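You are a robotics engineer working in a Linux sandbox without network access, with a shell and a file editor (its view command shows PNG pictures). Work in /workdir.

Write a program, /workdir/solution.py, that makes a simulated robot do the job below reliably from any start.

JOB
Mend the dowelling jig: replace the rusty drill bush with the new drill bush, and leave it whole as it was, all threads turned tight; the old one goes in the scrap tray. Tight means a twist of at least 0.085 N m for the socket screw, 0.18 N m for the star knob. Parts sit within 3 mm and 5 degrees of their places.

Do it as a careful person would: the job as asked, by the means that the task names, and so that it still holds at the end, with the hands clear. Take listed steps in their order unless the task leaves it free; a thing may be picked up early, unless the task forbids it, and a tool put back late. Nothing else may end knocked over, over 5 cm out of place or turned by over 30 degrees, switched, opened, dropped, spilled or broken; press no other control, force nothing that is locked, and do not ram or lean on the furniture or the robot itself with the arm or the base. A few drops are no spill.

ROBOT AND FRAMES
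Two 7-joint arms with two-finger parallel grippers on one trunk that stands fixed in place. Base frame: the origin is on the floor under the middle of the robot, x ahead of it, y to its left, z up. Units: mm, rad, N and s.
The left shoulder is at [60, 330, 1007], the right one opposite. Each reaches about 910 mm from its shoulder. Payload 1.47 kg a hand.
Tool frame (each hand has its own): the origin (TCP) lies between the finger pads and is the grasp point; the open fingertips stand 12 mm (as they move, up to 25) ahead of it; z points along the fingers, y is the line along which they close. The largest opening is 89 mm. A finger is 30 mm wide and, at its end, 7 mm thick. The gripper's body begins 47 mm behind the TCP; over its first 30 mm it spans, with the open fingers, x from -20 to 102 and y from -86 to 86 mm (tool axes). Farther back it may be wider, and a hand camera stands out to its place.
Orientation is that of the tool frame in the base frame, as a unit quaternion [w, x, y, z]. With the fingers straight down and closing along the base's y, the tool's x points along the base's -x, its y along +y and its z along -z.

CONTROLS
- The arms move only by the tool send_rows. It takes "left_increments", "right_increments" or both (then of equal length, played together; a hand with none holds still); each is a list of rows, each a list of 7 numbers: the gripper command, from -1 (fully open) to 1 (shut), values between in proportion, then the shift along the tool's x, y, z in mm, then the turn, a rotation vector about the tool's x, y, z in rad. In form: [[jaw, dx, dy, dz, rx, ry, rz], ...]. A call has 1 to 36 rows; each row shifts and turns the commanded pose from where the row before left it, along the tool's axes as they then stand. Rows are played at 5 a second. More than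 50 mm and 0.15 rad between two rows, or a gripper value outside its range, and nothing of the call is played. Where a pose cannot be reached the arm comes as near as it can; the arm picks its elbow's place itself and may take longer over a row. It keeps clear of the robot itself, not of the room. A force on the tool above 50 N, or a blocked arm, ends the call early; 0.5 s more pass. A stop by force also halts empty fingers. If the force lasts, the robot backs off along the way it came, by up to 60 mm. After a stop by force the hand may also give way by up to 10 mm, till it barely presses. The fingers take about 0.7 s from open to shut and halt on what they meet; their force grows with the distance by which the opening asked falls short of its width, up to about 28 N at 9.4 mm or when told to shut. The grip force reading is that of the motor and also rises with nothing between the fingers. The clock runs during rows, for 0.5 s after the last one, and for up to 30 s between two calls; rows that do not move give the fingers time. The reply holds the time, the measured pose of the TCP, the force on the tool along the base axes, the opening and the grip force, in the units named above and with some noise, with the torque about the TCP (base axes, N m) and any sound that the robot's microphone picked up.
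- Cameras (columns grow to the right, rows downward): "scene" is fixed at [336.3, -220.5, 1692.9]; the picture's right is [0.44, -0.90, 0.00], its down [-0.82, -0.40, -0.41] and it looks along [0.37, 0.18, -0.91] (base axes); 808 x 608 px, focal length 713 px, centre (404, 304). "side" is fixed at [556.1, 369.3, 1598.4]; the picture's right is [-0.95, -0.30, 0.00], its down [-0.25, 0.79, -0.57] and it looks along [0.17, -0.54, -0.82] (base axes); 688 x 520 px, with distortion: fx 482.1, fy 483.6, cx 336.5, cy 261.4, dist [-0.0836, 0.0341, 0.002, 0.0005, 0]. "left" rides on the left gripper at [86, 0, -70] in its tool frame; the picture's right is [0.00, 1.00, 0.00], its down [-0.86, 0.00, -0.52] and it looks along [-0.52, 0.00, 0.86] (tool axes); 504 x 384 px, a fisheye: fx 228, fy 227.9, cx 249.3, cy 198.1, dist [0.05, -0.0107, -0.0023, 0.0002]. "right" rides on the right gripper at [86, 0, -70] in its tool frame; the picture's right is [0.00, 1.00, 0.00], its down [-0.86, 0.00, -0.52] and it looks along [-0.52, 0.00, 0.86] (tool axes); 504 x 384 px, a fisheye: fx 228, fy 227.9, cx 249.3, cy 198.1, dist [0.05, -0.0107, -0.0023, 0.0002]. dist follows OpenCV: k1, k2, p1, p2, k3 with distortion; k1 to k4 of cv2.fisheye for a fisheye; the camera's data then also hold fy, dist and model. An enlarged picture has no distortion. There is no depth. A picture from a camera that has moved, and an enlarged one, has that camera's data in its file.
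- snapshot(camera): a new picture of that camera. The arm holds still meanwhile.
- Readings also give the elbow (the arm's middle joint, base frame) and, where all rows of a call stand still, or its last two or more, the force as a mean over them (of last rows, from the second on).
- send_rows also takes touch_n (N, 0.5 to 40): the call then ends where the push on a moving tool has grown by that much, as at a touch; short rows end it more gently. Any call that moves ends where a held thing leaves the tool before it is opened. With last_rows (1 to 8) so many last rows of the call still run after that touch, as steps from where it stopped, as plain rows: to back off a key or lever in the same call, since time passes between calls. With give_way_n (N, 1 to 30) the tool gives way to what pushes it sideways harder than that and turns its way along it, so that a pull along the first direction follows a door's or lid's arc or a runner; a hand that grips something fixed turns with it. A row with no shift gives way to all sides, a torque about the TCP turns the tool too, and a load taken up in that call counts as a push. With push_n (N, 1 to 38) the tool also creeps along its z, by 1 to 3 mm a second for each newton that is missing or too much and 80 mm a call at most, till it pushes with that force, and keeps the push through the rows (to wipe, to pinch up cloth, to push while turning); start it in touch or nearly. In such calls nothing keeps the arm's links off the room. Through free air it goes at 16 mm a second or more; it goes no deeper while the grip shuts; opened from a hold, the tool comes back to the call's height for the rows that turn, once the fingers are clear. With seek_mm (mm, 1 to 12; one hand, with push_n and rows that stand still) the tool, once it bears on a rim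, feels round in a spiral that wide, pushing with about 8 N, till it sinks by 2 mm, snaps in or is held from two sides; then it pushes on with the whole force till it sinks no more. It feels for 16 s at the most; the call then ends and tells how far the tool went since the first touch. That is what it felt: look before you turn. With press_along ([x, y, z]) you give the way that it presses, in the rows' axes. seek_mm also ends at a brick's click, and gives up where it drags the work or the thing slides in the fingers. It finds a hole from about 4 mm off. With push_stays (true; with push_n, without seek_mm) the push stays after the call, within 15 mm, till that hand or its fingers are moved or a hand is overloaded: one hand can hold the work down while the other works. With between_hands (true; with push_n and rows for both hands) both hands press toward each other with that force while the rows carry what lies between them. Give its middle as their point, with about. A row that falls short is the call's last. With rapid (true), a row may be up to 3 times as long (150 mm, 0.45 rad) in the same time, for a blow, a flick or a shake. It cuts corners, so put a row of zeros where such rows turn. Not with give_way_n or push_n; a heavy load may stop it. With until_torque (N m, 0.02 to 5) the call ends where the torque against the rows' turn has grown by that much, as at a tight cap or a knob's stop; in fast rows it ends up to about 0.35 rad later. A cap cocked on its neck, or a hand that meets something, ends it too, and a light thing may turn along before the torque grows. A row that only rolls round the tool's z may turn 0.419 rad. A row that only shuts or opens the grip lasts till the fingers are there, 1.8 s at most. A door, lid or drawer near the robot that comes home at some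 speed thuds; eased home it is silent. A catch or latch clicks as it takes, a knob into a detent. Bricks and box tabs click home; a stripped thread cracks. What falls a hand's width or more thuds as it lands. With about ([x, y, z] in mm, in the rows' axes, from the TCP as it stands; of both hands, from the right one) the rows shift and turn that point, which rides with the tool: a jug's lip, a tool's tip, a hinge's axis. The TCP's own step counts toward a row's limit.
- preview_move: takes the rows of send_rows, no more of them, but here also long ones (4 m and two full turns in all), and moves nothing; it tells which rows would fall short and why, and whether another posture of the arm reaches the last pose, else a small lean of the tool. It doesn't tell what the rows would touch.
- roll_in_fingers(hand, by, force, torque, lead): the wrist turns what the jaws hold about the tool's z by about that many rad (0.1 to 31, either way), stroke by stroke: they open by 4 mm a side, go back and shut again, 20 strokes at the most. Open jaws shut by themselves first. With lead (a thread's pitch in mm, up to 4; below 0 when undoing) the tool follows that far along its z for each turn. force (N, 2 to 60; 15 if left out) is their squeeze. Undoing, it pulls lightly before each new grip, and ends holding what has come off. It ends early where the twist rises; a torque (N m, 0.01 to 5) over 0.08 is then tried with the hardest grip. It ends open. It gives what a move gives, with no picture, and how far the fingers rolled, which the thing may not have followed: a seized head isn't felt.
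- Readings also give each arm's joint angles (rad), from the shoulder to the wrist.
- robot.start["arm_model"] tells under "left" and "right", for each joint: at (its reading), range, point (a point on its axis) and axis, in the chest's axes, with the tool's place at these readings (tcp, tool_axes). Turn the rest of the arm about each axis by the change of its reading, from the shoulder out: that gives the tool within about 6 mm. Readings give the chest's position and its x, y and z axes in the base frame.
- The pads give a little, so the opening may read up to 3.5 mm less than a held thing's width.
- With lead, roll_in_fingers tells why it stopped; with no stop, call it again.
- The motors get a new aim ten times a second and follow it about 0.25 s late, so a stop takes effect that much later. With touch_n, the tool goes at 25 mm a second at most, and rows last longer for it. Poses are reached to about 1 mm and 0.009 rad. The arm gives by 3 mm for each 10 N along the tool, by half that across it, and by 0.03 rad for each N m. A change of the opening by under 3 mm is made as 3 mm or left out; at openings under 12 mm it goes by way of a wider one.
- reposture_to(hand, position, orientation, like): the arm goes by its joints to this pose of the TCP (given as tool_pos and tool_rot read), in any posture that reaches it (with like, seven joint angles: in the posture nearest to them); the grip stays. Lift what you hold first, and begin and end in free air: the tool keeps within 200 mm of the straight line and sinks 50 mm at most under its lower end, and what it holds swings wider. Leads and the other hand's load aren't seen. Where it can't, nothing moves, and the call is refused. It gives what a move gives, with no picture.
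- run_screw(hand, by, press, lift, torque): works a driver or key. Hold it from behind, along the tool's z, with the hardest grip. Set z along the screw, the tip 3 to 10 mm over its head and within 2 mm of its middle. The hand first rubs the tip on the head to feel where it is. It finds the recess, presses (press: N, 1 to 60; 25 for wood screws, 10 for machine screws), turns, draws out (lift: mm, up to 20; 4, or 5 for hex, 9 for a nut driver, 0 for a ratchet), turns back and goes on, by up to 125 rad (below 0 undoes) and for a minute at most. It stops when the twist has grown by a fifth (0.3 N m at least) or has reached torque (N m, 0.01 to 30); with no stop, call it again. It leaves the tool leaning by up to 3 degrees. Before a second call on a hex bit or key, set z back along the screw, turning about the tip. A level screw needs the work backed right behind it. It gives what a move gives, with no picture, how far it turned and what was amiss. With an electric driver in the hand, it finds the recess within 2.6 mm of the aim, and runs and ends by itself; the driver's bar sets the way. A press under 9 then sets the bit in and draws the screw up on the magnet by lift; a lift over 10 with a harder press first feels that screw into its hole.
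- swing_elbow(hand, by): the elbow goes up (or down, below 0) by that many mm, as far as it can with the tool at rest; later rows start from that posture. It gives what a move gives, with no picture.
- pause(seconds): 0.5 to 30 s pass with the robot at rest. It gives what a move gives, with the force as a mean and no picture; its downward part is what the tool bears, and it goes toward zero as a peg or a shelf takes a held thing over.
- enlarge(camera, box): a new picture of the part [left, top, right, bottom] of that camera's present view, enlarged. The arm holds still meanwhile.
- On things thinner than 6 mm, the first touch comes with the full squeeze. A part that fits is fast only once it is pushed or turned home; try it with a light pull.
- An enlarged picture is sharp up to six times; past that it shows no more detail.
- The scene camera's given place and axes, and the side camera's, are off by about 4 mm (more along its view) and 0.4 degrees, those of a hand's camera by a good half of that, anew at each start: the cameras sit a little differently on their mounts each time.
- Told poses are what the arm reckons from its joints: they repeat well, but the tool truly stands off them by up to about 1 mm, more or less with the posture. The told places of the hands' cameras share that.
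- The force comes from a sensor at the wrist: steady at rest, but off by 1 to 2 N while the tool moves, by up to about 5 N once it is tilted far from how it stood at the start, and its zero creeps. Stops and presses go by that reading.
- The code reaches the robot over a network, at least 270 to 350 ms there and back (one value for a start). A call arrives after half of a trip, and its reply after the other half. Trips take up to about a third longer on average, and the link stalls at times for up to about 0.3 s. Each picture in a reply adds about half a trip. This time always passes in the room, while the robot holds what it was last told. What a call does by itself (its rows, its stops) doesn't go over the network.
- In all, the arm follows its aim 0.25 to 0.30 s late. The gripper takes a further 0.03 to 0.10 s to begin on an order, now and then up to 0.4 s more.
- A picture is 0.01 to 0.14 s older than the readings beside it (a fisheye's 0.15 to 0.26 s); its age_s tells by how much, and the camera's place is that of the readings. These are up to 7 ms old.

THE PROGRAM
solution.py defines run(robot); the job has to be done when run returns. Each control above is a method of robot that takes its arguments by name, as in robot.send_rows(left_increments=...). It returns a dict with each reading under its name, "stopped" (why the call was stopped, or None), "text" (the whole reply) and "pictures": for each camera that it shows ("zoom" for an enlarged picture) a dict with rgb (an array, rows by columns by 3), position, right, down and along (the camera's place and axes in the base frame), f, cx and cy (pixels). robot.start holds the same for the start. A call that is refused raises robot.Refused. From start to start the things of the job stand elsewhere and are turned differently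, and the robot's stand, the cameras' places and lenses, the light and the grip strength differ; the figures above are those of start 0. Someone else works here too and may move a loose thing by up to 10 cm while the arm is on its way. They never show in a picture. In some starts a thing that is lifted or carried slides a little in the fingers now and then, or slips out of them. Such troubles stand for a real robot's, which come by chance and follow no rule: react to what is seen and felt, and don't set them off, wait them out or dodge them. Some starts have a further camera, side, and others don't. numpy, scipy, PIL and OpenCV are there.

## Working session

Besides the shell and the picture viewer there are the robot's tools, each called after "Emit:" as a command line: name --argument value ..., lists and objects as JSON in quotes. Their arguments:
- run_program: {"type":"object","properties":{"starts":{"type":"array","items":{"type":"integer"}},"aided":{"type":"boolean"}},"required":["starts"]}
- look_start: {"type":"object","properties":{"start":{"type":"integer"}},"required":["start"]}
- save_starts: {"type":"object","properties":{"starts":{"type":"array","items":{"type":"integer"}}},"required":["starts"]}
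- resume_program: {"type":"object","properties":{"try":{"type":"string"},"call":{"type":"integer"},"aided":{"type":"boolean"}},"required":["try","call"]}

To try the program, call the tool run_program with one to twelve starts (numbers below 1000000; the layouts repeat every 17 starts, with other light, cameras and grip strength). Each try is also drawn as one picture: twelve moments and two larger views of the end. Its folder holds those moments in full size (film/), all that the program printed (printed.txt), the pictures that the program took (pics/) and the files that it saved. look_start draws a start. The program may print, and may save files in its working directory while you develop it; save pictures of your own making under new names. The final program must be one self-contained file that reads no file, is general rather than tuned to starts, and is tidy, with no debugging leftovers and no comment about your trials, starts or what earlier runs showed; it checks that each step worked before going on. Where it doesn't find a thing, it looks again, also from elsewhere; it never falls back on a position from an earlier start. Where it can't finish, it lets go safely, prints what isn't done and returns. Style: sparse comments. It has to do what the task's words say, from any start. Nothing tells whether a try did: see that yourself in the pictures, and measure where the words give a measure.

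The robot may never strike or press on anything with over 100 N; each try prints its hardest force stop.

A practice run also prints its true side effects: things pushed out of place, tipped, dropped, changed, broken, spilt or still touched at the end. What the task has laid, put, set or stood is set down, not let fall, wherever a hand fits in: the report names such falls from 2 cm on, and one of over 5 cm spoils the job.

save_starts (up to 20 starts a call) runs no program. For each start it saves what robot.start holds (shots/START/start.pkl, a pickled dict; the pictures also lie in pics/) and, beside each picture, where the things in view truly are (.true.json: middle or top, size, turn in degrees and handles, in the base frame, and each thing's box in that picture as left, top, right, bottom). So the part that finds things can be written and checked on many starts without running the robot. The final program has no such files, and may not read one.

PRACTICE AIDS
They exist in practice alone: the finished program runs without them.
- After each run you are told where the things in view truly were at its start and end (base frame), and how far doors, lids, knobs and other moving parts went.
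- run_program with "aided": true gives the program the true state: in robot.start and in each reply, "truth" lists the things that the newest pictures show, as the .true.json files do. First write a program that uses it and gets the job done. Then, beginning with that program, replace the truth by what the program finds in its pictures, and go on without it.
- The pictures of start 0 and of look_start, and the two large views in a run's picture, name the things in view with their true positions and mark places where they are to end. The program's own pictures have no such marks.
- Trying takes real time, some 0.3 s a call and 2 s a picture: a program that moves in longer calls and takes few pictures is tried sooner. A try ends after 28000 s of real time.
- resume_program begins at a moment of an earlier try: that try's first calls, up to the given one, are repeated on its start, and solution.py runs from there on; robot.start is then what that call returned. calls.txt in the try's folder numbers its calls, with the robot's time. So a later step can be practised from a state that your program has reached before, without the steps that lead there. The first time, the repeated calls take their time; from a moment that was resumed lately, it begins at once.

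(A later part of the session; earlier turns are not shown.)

```bash
cd /workdir; ls; wc -l src/*; cat src/a_geometry.py src/b_vision.py
```

```text
dev
dims.py
lay.py
m.png
m0.png
m1.png
m2.png
mends.pkl
mont.py
ms.py
pics
runs
shots
show.py
solution.py
src
start0
t1.py
t2.py
t3.py
t4.py
vt.py
  253 src/a_geometry.py
  176 src/b_vision.py
   94 src/c_world.py
  203 src/d_arm.py
  162 src/e_bench.py
  310 src/f_hands.py
 1198 total
"""Mend the dowelling jig: swap its rusty drill bush for the new one. Units: mm, rad, N."""
from functools import lru_cache

import cv2
import numpy as np
from scipy.spatial import ConvexHull
from scipy.spatial.transform import Rotation

PI = np.pi
UP = np.array([0.0, 0.0, 1.0])


# ---------------------------------------------------------------- geometry

def frame(pos=(0, 0, 0), yaw=0.0, pitch=0.0, roll=0.0):
    cy, sy, cp, sp, cr, sr = (f(a) for a in (yaw, pitch, roll) for f in (np.cos, np.sin))
    return np.array([[cy * cp, cy * sp * sr - sy * cr, cy * sp * cr + sy * sr, pos[0]],
                     [sy * cp, sy * sp * sr + cy * cr, sy * sp * cr - cy * sr, pos[1]],
                     [-sp, cp * sr, cp * cr, pos[2]], [0, 0, 0, 1]])


def axes(x, y, z, pos):
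    T = np.eye(4)
    T[:3] = np.column_stack([x, y, z, pos])
    return T


def twist(shift, turn, about):
    """The motion that turns by a rotation vector about a point and then shifts."""
    T = np.eye(4)
    T[:3, :3] = Rotation.from_rotvec(turn).as_matrix()
    T[:3, 3] = np.add(about, shift) - T[:3, :3] @ about
    return T


def raised(T, height):
    return frame((0, 0, height)) @ T


def carry(T, X):
    return np.asarray(X, float) @ T[:3, :3].T + T[:3, 3]


def rotvec(T):
    return Rotation.from_matrix(T[:3, :3]).as_rotvec()


def yaw_of(T):
    return np.arctan2(T[1, 0], T[0, 0])


def tilt_of(T):
    return np.arccos(np.clip(T[2, 2], -1, 1))


def wrap(angle, period=2 * PI):
    return (angle + period / 2) % period - period / 2


def unit(v):
    return v / (np.linalg.norm(v, axis=-1, keepdims=True) + 1e-12)


def apart(A, B):
    return np.linalg.norm(A[:3, 3] - B[:3, 3])


def grid(*ranges):
    return np.stack(np.meshgrid(*ranges, indexing='ij'), -1).reshape(-1, len(ranges))


def spread(low, high, step):
    return np.linspace(low, high, int(np.ceil((high - low) / step)) + 1)


inv, norm = np.linalg.inv, np.linalg.norm


# ---------------------------------------------------------------- shapes

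class Shape:
    """Convex solids, points on their skin, and edge samples (point, tangent, rounding radius)."""

    def __init__(self, step=2.5):
        self.step, self.solids = step, []
        self.edges, self.skin = np.zeros((0, 7)), np.zeros((0, 3))

    def curve(self, points, tangents, radius=0.0):
        rows = np.column_stack([points, unit(tangents), np.full(len(points), radius)])
        self.edges = np.vstack([self.edges, rows])
        return self

    def line(self, a, b, radius=0.0):
        n = max(2, int(norm(np.subtract(b, a)) / self.step))
        along = np.tile(np.subtract(b, a, dtype=float), (n, 1))
        return self.curve(a + along * (np.arange(n)[:, None] + 0.5) / n, along, radius)

    def ring(self, r, z, at=(0, 0), lobes=0.0, radius=0.0):
        t = np.linspace(0, 2 * PI, 48 if lobes else int(10 + 2 * r), endpoint=False)
        r = r + lobes * np.cos(6 * t)
        points = np.column_stack([at[0] + r * np.cos(t), at[1] + r * np.sin(t), 0 * t + z])
        return self.curve(points, np.roll(points, -1, 0) - np.roll(points, 1, 0), radius)

    def solid(self, corners):
        planes = np.unique(ConvexHull(corners).equations.round(3), axis=0)
        low, high = corners.min(0), corners.max(0)
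        points = grid(*(spread(a, b, 2 * self.step) for a, b in zip(low, high)))
        depth = (points @ planes[:, :3].T + planes[:, 3]).max(1)
        self.skin = np.vstack([self.skin, corners, points[abs(depth) < 0.1]])
        self.solids.append((planes, corners, (low + high) / 2, norm(high - low) / 2))
        return self

    def box(self, length, width, z0, z1, at=(0, 0), radius=0.0):
        low = np.array([at[0] - length / 2, at[1] - width / 2, z0]) + radius
        high = np.array([at[0] + length / 2, at[1] + width / 2, z1]) - radius
        corners = grid(*zip(low, high))
        for i in range(8):
            for bit in (1, 2, 4):
                if not i & bit:
                    self.line(corners[i], corners[i | bit], radius)
        if radius:
            corners = (corners[:, None] + radius * unit(grid(*[(-1.0, 0.0, 1.0)] * 3))).reshape(-1, 3)
        return self.solid(corners[ConvexHull(corners).vertices])

    def rod(self, r, z0, z1, at=(0, 0), chamfer=0.0):
        self.ring(r, z0 + chamfer, at).ring(r, z1 - chamfer, at)
        return self.line((*at, z0 + chamfer), (*at, z1 - chamfer), r).core(r, z0, z1, at)

    def core(self, r, z0, z1, at=(0, 0)):
        t, z = grid(np.arange(12) * PI / 6, spread(z0, z1, 2 * self.step)).T
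        return self.solid(np.column_stack([at[0] + r * np.cos(t), at[1] + r * np.sin(t), z]))

    def add(self, other, T=np.eye(4), outlined=True):
        """Take in another shape at a pose; without outline it only hides and blocks."""
        if outlined:
            edges = other.edges
            self.curve(carry(T, edges[:, :3]), edges[:, 3:6] @ T[:3, :3].T, edges[:, 6])
            self.skin = np.vstack([self.skin, carry(T, other.skin)])
        back = inv(T)
        for planes, corners, mid, size in other.solids:
            self.solids.append((planes @ back, carry(T, corners), carry(T, mid), size))
        return self

    def hides(self, points, eye):
        hidden, rays = np.zeros(len(points), bool), eye - points
        ways = unit(rays)
        for planes, _, mid, size in self.solids:
            to_mid = mid - points
            near = (to_mid ** 2).sum(1) - np.maximum((to_mid * ways).sum(1), 0) ** 2 < size ** 2
            near &= ~hidden
            if near.any():
                rate = rays[near] @ planes[:, :3].T + 1e-9
                t = -(points[near] @ planes[:, :3].T + planes[:, 3] + 0.15) / rate
                enter = np.where(rate < 0, t, 0).max(1)
                hidden[near] = np.maximum(enter, 0) < np.where(rate > 0, t, 1).min(1)
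        return hidden

    def outline(self, T, eye, cover=None, most=None):
        """Base-frame points and tangents of the edges that an eye can see."""
        edges = self.edges
        if most and len(edges) > most:
            edges = edges[np.linspace(0, len(edges) - 1, most).astype(int)]
        local = carry(inv(T), eye)
        rounded = edges[:, 6] > 0
        side = unit(np.cross(edges[:, 3:6], local - edges[:, :3])) * edges[:, 6:]
        points = np.vstack([edges[:, :3] + side, (edges[:, :3] - side)[rounded]])
        tangents = np.vstack([edges[:, 3:6], edges[rounded, 3:6]])
        seen = ~self.hides(points, local)
        points, tangents = carry(T, points[seen]), tangents[seen] @ T[:3, :3].T
        seen = np.ones(len(points), bool) if cover is None else ~cover.hides(points, eye)
        return points[seen], tangents[seen]


BUSH_SEATS = [(-32, -10), (0, -10), (32, -10)]
SCREW_SEATS = [(-57, -10), (57, -10)]
STUD, PINS = (0, 17), [(-40, 17), (40, 17)]


def body_shape():
    shape = Shape().box(144, 56, 0, 30).rod(3, 30, 67, STUD, 0.8)
    for at in BUSH_SEATS:
        shape.ring(7.5, 30, at)
    return shape


def plate_shape():
    shape = Shape().box(136, 52, 0, 10)
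    for at in PINS:
        shape.rod(3, 10, 19, at, 0.8)
    for at in BUSH_SEATS:
        shape.ring(7.7, 10, at)
    return shape


def bar_shape():
    shape = Shape().box(100, 18, 0, 16)
    for u, z in grid((-40, 0, 40), (0, 16)):
        shape.ring(3.7, z, (u, 0))
    return shape


def knob_shape():
    shape = Shape().rod(7, 0, 8).core(12.5, 8, 22)
    shape.ring(14.2, 8.5, lobes=1.7).ring(12.7, 20.5, lobes=1.7, radius=1.5)
    return shape


def bush_shape():
    shape = Shape(1.5).rod(7, 0, 20, chamfer=0.7).rod(10, 20, 24).rod(7, 24, 40, chamfer=0.8)
    return shape.ring(4, 39.9).ring(4, 0.1)


def screw_shape():
    return Shape(1.5).rod(3, 0, 20).rod(5, 20, 26, chamfer=0.3)


def key_shape():
    return Shape().box(76, 20, 94, 114, radius=4).rod(2.7, 0, 94)


def block_shape():
    return Shape().box(36, 40, 0, 45).ring(3.5, 45)


def board_shape():
    return Shape(6.0).box(310, 640, -9, 0).box(30, 100, 0, 16, (-70, 250)).box(40, 40, 0, 14, (80, 261))


def tray_shape():
    shape = Shape().box(76, 100, 0, 4)
    shape.edges = shape.edges[:0]
    for side in (-1, 1):
        shape.box(4, 104, 0, 22, (side * 40.5, 0), 1.5).box(79, 4, 0, 22, (0, side * 53), 1.5)
    return shape


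def tip_ahead(width):
    return float(np.interp(width, [0, 14, 20, 30, 40, 52, 70, 89], [24.5, 25, 25, 24.7, 24, 22.4, 18.5, 12]))


@lru_cache(None)
def finger_shape(width, grow=0.0):
    shape, tip = Shape(2.0), tip_ahead(width) + grow
    for side in (-1, 1):
        for thick, back in ((7, 0), (13, 17), (22, 34), (40, 50)):
            shape.box(30 + 2 * grow, thick + 2 * grow, tip - 60, tip - back, (0, side * (width + thick) / 2))
    return shape


@lru_cache(None)
def hand_points(width):
    body = Shape(3.5).box(44, 172, -110, -45).box(84, 60, -110, -45, (62, 0))
    return np.vstack([finger_shape(width).skin, body.skin, Shape(8.0).core(58, -300, -110).skin])


# ---------------------------------------------------------------- seeing

FLAT = np.eye(6)[:, [0, 1, 5]]          # ways to move: shift x, y, z, then turn x, y, z
LEVEL = np.eye(6)[:, [0, 1, 2, 5]]
SHIFT = np.eye(6)[:, [0, 1]]


def pixel_of(picture, point):
    """Where a point shows in a camera's whole, distorted picture."""
    x, y, z = (np.dot(point - picture['position'], picture[k]) for k in ('right', 'down', 'along'))
    r, k = np.hypot(x, y) + 1e-9, picture.get('dist', [0] * 4)
    if picture.get('model') == 'fisheye':
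        t = np.arctan2(r, z)
        scale = t * np.polyval([*k[3::-1], 1], t * t) / r
    else:
        z = max(z, 1.0)
        scale = np.polyval([k[1], k[0], 1], min(r / z, 1.0) ** 2) / z
    return np.array([picture['cx'] + picture['f'] * scale * x, picture['cy'] + picture['f'] * scale * y])


def camera_pose(picture):
    T = axes(*(picture[k] for k in ('right', 'down', 'along', 'position')))
    T[:3, :3] = Rotation.from_matrix(T[:3, :3]).as_matrix()
    return T


class View:
    """An enlarged picture, its camera's pose and what hides parts of it."""

    def __init__(self, picture, pose, cover=None):
        self.rgb, self.pose, self.cover = picture['rgb'], pose, cover
        self.f, self.centre = picture['f'], np.array([picture['cx'], picture['cy']])
        self.size = np.array(self.rgb.shape[1::-1])
        self.tone = np.log(self.rgb.astype(np.float32) + 25)
        self._slopes, self._maps = {}, {}

    @property
    def eye(self):
        return self.pose[:3, 3]

    def project(self, points):
        local = (points - self.eye) @ self.pose[:3, :3]
        depth = np.maximum(local[..., 2:], 1.0)
        return self.centre + self.f * local[..., :2] / depth, depth[..., 0] / self.f

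    def inside(self, pixels):
        return ((pixels > 3) & (pixels < self.size - 4)).all(-1)

    def slopes(self, blur):
        blur = 2 ** (round(2 * np.log2(np.clip(blur, 1, 6))) / 2)
        if blur not in self._slopes:
            smooth = cv2.GaussianBlur(self.tone, (0, 0), blur) * blur / 8
            self._slopes[blur] = [cv2.Sobel(smooth, cv2.CV_32F, *d) for d in ((1, 0), (0, 1))]
        return self._slopes[blur]

    def samples(self, shape, T, most=None):
        """Visible edge points, their pixels and normals, and the mm that a pixel spans there."""
        points, tangents = shape.outline(T, self.eye, self.cover, most)
        pixels, scale = self.project(points)
        way = (self.project(points + 0.1 * tangents)[0] - pixels) * scale[:, None]
        keep = self.inside(pixels) & (norm(way, axis=1) > 0.02)
        return points[keep], pixels[keep], unit(way[keep]) @ [[0, 1], [-1, 0]], scale[keep]

    def offsets(self, shape, T, reach):
        """For each visible edge point: the way (base frame) and distance to the picture's edge."""
        points, pixels, normals, scale = self.samples(shape, T)
        if len(points) < 8:
            return points, points, scale * 0, scale * 0
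        steps = np.linspace(-1, 1, 21)
        span = np.maximum(reach / scale, 2.5)
        probe = (pixels[:, None] + (span[:, None] * steps)[..., None] * normals[:, None]).astype(np.float32)
        gx, gy = (cv2.remap(g, probe, None, cv2.INTER_LINEAR) for g in self.slopes(np.median(span) / 7))
        nx, ny = normals.T[:, :, None, None]
        power = norm(gx * nx + gy * ny, axis=2) - norm(gy * nx - gx * ny, axis=2)
        before, mid, after = power[:, :-2], power[:, 1:-1], power[:, 2:]
        merit = np.sqrt(np.maximum(mid, 0)) * np.exp(-1.2 * steps[1:-1] ** 2) * (mid >= np.maximum(before, after))
        row, best = np.arange(len(points)), merit.argmax(1)
        before, mid, after = before[row, best], mid[row, best], after[row, best]
        fine = np.clip((after - before) / (2 * (2 * mid - before - after) + 1e-9), -0.5, 0.5)
        distance = (steps[best + 1] + 0.1 * fine) * span * scale
        weight = np.clip((mid - 0.012) / 0.05, 0, 1) * (merit[row, best] > 0)
        ways = np.column_stack([normals, -((pixels - self.centre) * normals).sum(1) / self.f])
        return points, ways @ self.pose[:3, :3].T, distance, weight

    def score(self, shape, T):
        """The share of the visible outline that the picture bears out."""
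        slack = 0.35 + self.project(T[:3, 3])[1]
        points, _, distance, weight = self.offsets(shape, T, 2 * slack)
        return (np.sqrt(weight) * (abs(distance) < slack)).sum() / max(len(points), 25)

    def edge_maps(self, slack):
        """Edge strength in eight directions, widened by so many pixels."""
        slack = max(1, int(round(slack)))
        if slack not in self._maps:
            gx, gy = self.slopes(slack / 3)
            maps = []
            for t in np.arange(8) * PI / 8:
                c, s = np.cos(t), np.sin(t)
                power = norm(gx * c + gy * s, axis=2) - 2 * norm(gy * c - gx * s, axis=2)
                power = np.sqrt(np.clip((power - 0.01) / 0.08, 0, 1)).astype(np.float32)
                power = cv2.dilate(power, np.ones((2 * slack - 1,) * 2, np.uint8))
                maps.append(cv2.GaussianBlur(power, (0, 0), slack / 2))
            self._maps[slack] = np.pad(np.stack(maps)[:, 1:-1, 1:-1], ((0, 0), (1, 1), (1, 1)))
        return self._maps[slack]

    def sweep(self, shape, poses, radius, step):
        """Slide each pose over a level square; give (merit, best pose) for each, best first."""
        span = spread(-radius, radius, step)
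        shifts, found = grid(span, span, [0.0]), []
        maps = self.edge_maps(0.7 * step / self.project(poses[0][:3, 3])[1])
        for T in poses:
            points, _, normals, _ = self.samples(shape, T, 220)
            if len(points) < 12:
                continue
            bins = np.rint(np.arctan2(normals[:, 1], normals[:, 0]) * 8 / PI).astype(int) % 8
            pixels = np.clip(np.rint(self.project(points + shifts[:, None])[0]), 0, self.size - 1).astype(int)
            merit = maps[bins, pixels[..., 1], pixels[..., 0]].sum(1) / max(len(points), 25)
            found.append((merit.max(), frame(shifts[merit.argmax()]) @ T))
        return sorted(found, key=lambda f: -f[0])

    def colour_share(self, shape, T, test):
        """The share of the shape's visible area that passes a colour test."""
        points = carry(T, shape.skin + 0.15 * (shape.skin.mean(0) - shape.skin))
        pixels = self.project(points)[0]
        keep = self.inside(pixels)
        if self.cover is not None:
            keep &= ~self.cover.hides(points, self.eye)
        if keep.sum() < 5:
            return 0.0
        u, v = pixels[keep].astype(int).T
        return test(*self.rgb[v, u].T.astype(float)).mean()


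def robust(distance, weight, reach):
    return np.sqrt(weight) * np.clip(1 - (distance / reach) ** 2, 0, 1)


def fit(views, shape, T, ways=FLAT, reach=2.5, about=None, stiffness=0.3):
    """Move a shape in the given ways until its outline lies on the pictures' edges."""
    for span in np.geomspace(reach, 0.6, 6):
        centre = T[:3, 3] if about is None else carry(T, about)
        A, b = [np.diag([1, 1, 1, 20, 20, 20]) * stiffness], [np.zeros(6)]
        for view in views:
            points, normals, distance, weight = view.offsets(shape, T, span)
            w = robust(distance, weight, max(span, 2.5 * view.project(centre)[1]))
            A.append(np.hstack([normals, np.cross(points - centre, normals)]) * w[:, None])
            b.append(distance * w)
        step = ways @ np.linalg.lstsq(np.vstack(A) @ ways, np.concatenate(b), rcond=None)[0]
        T = twist(step[:3], step[3:], centre) @ T
    return T


def calibrate(views, tools, shape, poses):
    """From one still shape, found in each of several hand pictures: its pose and the camera seat's error."""
    told = [inv(tool) @ view.pose for view, tool in zip(views, tools)]
    A = np.vstack([np.hstack([np.eye(2), -tool[:2, :2]]) for tool in tools])
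    x, y, *shift = np.linalg.lstsq(A, np.concatenate([T[:2, 3] for T in poses]), rcond=None)[0]
    T = frame((x, y, np.mean([T[2, 3] for T in poses])), yaw_of(poses[0]))
    error = np.array([*shift, 0, 0, 0, 0])
    prior = np.diag([0.3, 0.3, 100, 300, 300, 300])
    for span in np.geomspace(2.0, 0.6, 7):
        A, b = [np.hstack([np.zeros((6, 4)), prior])], [-prior @ error]
        for view, tool, seat in zip(views, tools, told):
            view.pose = tool @ twist(error[:3], error[3:], seat[:3, 3]) @ seat
            points, normals, distance, weight = view.offsets(shape, T, span)
            w, R = robust(distance, weight, max(span, 1.0)), tool[:3, :3]
            thing = np.hstack([normals, np.cross(points - T[:3, 3], normals)]) @ LEVEL
            camera = np.hstack([normals @ R, np.cross(points - view.eye, normals) @ R])
            A.append(np.hstack([thing, -camera]) * w[:, None])
            b.append(distance * w)
        step = np.linalg.lstsq(np.vstack(A), np.concatenate(b), rcond=None)[0]
        T = twist(step[:3], step[3] * UP, T[:3, 3]) @ T
        error += step[4:]
    return T, twist(error[:3], error[3:], told[0][:3, 3])
```

```bash
cd /workdir; cat src/c_world.py src/d_arm.py
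```

```text
# ---------------------------------------------------------------- things

def is_blue(r, g, b):
    return (b > 1.5 * r + 8) & (b > 1.1 * g)


def is_red(r, g, b):
    return (r > 1.45 * g + 8) & (r > 1.45 * b)


def is_brown(r, g, b):
    return (r > 1.2 * g + 4) & (r > 1.3 * b + 4)


def is_yellow(r, g, b):
    return (g > 1.9 * b + 10) & (r > 0.9 * g) & (r < 1.35 * g)


class Grip:
    """Pads close on a part at a point; the hand's x axis takes one of the headings (None: any)."""

    def __init__(self, point, width, depth, headings=None, gap=12):
        self.point, self.width, self.depth = np.array(point, float), width, depth
        self.headings, self.opening = headings, min(width + gap, 89)

    def tool(self, heading, lean=0.0, depth=None, aside=0.0):
        """The tool's pose in the part's frame."""
        ahead = tip_ahead(self.width) - (self.depth if depth is None else depth)
        return frame(self.point, heading, 0, PI) @ frame(pitch=lean) @ frame((aside, 0, -ahead))


class Part:
    """A thing whose pose is kept in its parent's frame: another part, a hand, or none."""

    def __init__(self, name, shape, period=0.0, colour=None, grips=(), rests=()):
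        self.name, self.shape, self.period, self.colour = name, shape, period, colour
        self.grips, self.rests = grips, [frame(pitch=p, roll=r) for p, r in ((0, 0), *rests)]
        self.parent, self.offset, self.seat, self.lost = None, None, None, False

    @property
    def pose(self):
        return self.offset if self.parent is None else self.parent.pose @ self.offset

    @pose.setter
    def pose(self, T):
        self.offset = T if self.parent is None else inv(self.parent.pose) @ T

    def attach(self, parent, T=None):
        T = self.pose if T is None else T
        self.parent = parent
        self.pose = T

    def rides_on(self, other):
        return self is other or (isinstance(self.parent, Part) and self.parent.rides_on(other))

    def resting(self, rest, xy, yaw, floor):
        """The pose that lies in this rest on a level floor, its middle over xy."""
        T = frame(yaw=yaw) @ rest
        points = carry(T, self.shape.skin)
        middle = (points.min(0) + points.max(0)) / 2
        return frame((*(xy - middle[:2]), floor - points[:, 2].min())) @ T


class Relief:
    """The height of whatever stands on the bench, in 1 mm cells."""
    CORNER, CELLS = np.array([300, -900]), (900, 1800)

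    def __init__(self, shapes, bench):
        self.height, self.grown = np.full(self.CELLS, bench, np.float32), {}
        solids = [corners for shape in shapes for _, corners, _, _ in shape.solids]
        for corners in sorted(solids, key=lambda c: c[:, 2].max()):
            hull = cv2.convexHull(np.rint(16 * (corners[:, :2] - self.CORNER)[:, ::-1]).astype(np.int32))
            cv2.fillConvexPoly(self.height, hull, float(corners[:, 2].max()), cv2.LINE_8, 4)

    def cells(self, points):
        return tuple(np.clip(np.rint(points[..., :2] - self.CORNER), 0, np.subtract(self.CELLS, 1)).astype(int).T)

    def under(self, points, margin=0):
        if margin not in self.grown:
            disc = cv2.getStructuringElement(cv2.MORPH_ELLIPSE, (2 * margin + 1,) * 2)
            self.grown[margin] = cv2.dilate(self.height, disc)
        return self.grown[margin][self.cells(points)]

    def clearance(self, points, T, margin):
        points = carry(T, points)
        return (points[:, 2] - self.under(points, margin)).min()

    def room(self, floor):
        """For each cell, the distance to the nearest thing; the floor's own edge may come nearer."""
        things, edge = (cv2.distanceTransform(free.astype(np.uint8), cv2.DIST_L2, 5)
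                        for free in (self.height < floor + 2, self.height > floor - 2))
        return np.minimum(things, np.where(edge > 6, edge + 14, 0))


# ---------------------------------------------------------------- the arms

class Trouble(Exception):
    """A step did not work; it may be tried again."""


class Link:
    """The robot, and its newest readings."""

    def __init__(self, robot):
        self.robot, self.readings = robot, robot.start

    def call(self, control, **arguments):
        try:
            reply = getattr(self.robot, control)(**arguments)
        except self.robot.Refused as why:
            raise Trouble(f'{control} was refused: {why}')
        if 'left_tool_pos' in reply:
            self.readings = reply
        return reply

    def enlarge(self, camera, whole, points):
        """An enlarged picture that holds the points; whole is a plain picture with the camera's data."""
        pixels = np.array([pixel_of(whole, p) for p in points])
        size = np.array(whole['rgb'].shape[1::-1])
        half = np.minimum(max(np.ptp(pixels, axis=0).max() / 2, size[0] / 20), size / 2)
        middle = np.clip((pixels.min(0) + pixels.max(0)) / 2, half, size - half)
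        box = [int(v) for v in (*(middle - half), *(middle + half))]
        return self.call('enlarge', camera=camera, box=box)['pictures']['zoom']


class Arm:
    WRIST, CRANK, LENGTH = 247, 76, 648     # TCP to wrist, the wrist's offset, wrist to shoulder at most
    ROLL = 2.8                              # usable travel of the last joint, either way

    def __init__(self, link, name):
        self.link, self.name, self.side = link, name, 1 if name == 'right' else -1
        start = link.readings
        self.shoulder = np.add(start['chest position'], start['arm_model'][name]['point'][0])
        self.whole = start['pictures'][name]
        self.sag, self.mend = 0.0, np.eye(4)
        self.mount = inv(self.pose) @ camera_pose(self.whole)
        self.jaw, self.held = 1 - 2 * self.width / 89, None

    def read(self, what):
        return self.link.readings[f'{self.name}_{what}']

    @property
    def pose(self):
        T = frame(np.add(self.read('tool_pos'), self.sag * UP))
        T[:3, :3] = Rotation.from_quat(np.roll(self.read('tool_rot'), -1)).as_matrix()
        return T

    @property
    def width(self):
        return self.read('gripper_width')

    @property
    def force(self):
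        return np.array(self.link.readings.get(f'{self.name}_mean force', self.read('wrist_force')))

    @property
    def last_joint(self):
        return self.side * self.read('joint angles')[6]

    def outward(self, pos, z):
        way = (pos - self.WRIST * z - self.shoulder) * [1, 1, 0]
        return unit(way - (way @ z) * z)

    def spare(self, T):
        """How much farther the arm could stretch at a pose."""
        pos, z = T[:3, 3], T[:3, 2]
        return self.LENGTH - norm(pos - self.WRIST * z - self.CRANK * self.outward(pos, z) - self.shoulder)

    def roll(self, T):
        """The turn of the hand from camera outward: about what the last joint has to give."""
        out = self.outward(T[:3, 3], T[:3, 2])
        return np.arctan2(-out @ T[:3, 1], out @ T[:3, 0])

    def posed(self, pos, roll=0.0, z=-UP):
        out = self.outward(np.asarray(pos, float), z)
        return axes(out, np.cross(z, out), z, pos) @ frame(yaw=roll)

    def reaches(self, T, rise=0.0):
        return abs(self.roll(T)) < 2.6 and 10 < min(self.spare(T), self.spare(raised(T, rise))) < 290

    def between(self, start, goal, step, turn):
        """Poses from start to goal; the hand rolls the way that the last joint can go."""
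        first, last = self.roll(start), self.roll(goal)
        if abs(first) > 2:
            first = self.last_joint + wrap(first - self.last_joint)
        if abs(last) > 2.7:
            last = first + wrap(last - first)
        swing = abs(last - first) + 1.1 * norm(goal[:3, 2] - start[:3, 2]) + apart(start, goal) / 450
        n = int(max(apart(start, goal) / step, swing / turn)) + 1
        mixed = (start + (goal - start) * i / n for i in range(1, n + 1))
        return [self.posed(T[:3, 3], first + (last - first) * (i + 1) / n, unit(T[:3, 2]))
                for i, T in enumerate(mixed)]

    def rows_through(self, poses, start=None):
        rows, here = [], self.pose if start is None else start
        for T in poses:
            step = inv(here) @ T
            n = int(max(norm(step[:3, 3]) / 48, norm(rotvec(step)) / 0.148)) + 1
            part = twist([0, 0, 0], rotvec(step) / n, np.zeros(3))[:3, :3]
            shift = step[:3, 3] / n
            for _ in range(n):
                rows.append([self.jaw, *shift, *rotvec(step) / n])
                shift = part.T @ shift
            here = T
        return rows

    def rest_rows(self, n=1):
        return [[self.jaw, 0, 0, 0, 0, 0, 0]] * n

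    def roll_rows(self, angle, ahead=0.0, most=0.4):
        n = int(abs(angle) / most) + 1
        return [[self.jaw, 0, 0, ahead / n, 0, 0, angle / n]] * n

    def send(self, rows, **options):
        """Play rows; gives why they were stopped, if they were."""
        stopped = None
        for i in range(0, len(rows), 36):
            options[f'{self.name}_increments'] = np.array(rows[i:i + 36], float).tolist()
            stopped = self.link.call('send_rows', **options)['stopped']
            if stopped:
                break
        self.check_hold(stopped)
        return stopped

    def check_hold(self, stopped):
        part = self.held
        if part and ('left the tool' in (stopped or '') or self.width < self.held_width - 4):
            self.forget()
            part.lost = True
            raise Trouble(f'the {part.name} left the fingers')

    def arrive(self, stopped, goal):
        if stopped or apart(self.pose, goal) > 8 or norm(rotvec(inv(self.pose) @ goal)) > 0.06:
            raise Trouble(f'the {self.name} arm did not get there ({stopped})')

    def follow(self, poses):
        self.arrive(self.send(self.rows_through(poses)), poses[-1])

    def move(self, goal, step=30.0):
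        self.follow(self.between(self.pose, goal, step, 0.14))

    def feel(self, goal, step=2.0, force=4.0):
        """Go to a near pose until something is touched; gives the distance that was left."""
        self.send(self.rows_through(self.between(self.pose, goal, step, 0.05)), touch_n=force)
        return self.pose[2, 3] - goal[2, 3]

    def settle(self, goal, point=(0, 0, 0), within=0.35):
        """Correct the pose until a point of the tool stands where the goal has it."""
        for _ in range(4):
            miss = carry(goal, point) - carry(self.pose, point)
            turn = rotvec(goal @ inv(self.pose))
            if norm(miss[:2]) < within and abs(miss[2]) < 1 and norm(turn) < 0.012:
                return
            turn = turn * (norm(turn) > 0.006)
            self.follow([twist(0.85 * miss, turn, carry(self.pose, point)) @ self.pose])

    def set_jaw(self, width):
        self.jaw = float(np.clip(1 - 2 * width / 89, -1, 1))

    def grip(self, part, width):
        self.jaw = 1.0
        self.send(self.rest_rows())
        if not -3.5 < self.width - width < 2.5:
            raise Trouble(f'the fingers closed to {self.width} mm on the {part.name}')
        self.hold(part)

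    def hold(self, part):
        self.held, self.held_width = part, self.width
        part.attach(self)

    def forget(self, parent=None):
        if self.held:
            self.held.attach(parent)
        self.held = None

    def release(self, opening, parent=None):
        self.forget(parent)
        self.set_jaw(opening)
        self.send(self.rest_rows())

    def unfold(self, goal):
        """Go to a pose in free air, in the posture with the elbow straight up."""
        way = goal[:3, 3] - self.shoulder
        like = [self.side * np.arctan2(way[1], way[0]), 0.4, 0, 1.5, 0, 1.2, self.side * self.roll(goal)]
        self.link.call('reposture_to', hand=self.name, position=(goal[:3, 3] - self.sag * UP).tolist(),
                       orientation=np.roll(Rotation.from_matrix(goal[:3, :3]).as_quat(), 1).tolist(),
                       like=[float(q) for q in like])

    def picture(self, points):
        """An enlarged picture from the hand's camera that holds the points."""
        lens = self.pose @ self.mend @ self.mount
        whole = dict(self.whole, **dict(zip(('right', 'down', 'along', 'position'), lens[:3].T)))
        picture = self.link.enlarge(self.name, whole, points)
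        pose = self.pose @ self.mend @ inv(self.pose) @ raised(camera_pose(picture), self.sag)
        return View(picture, pose, Shape().add(finger_shape(round(self.width), 0.7), self.pose, False))
```

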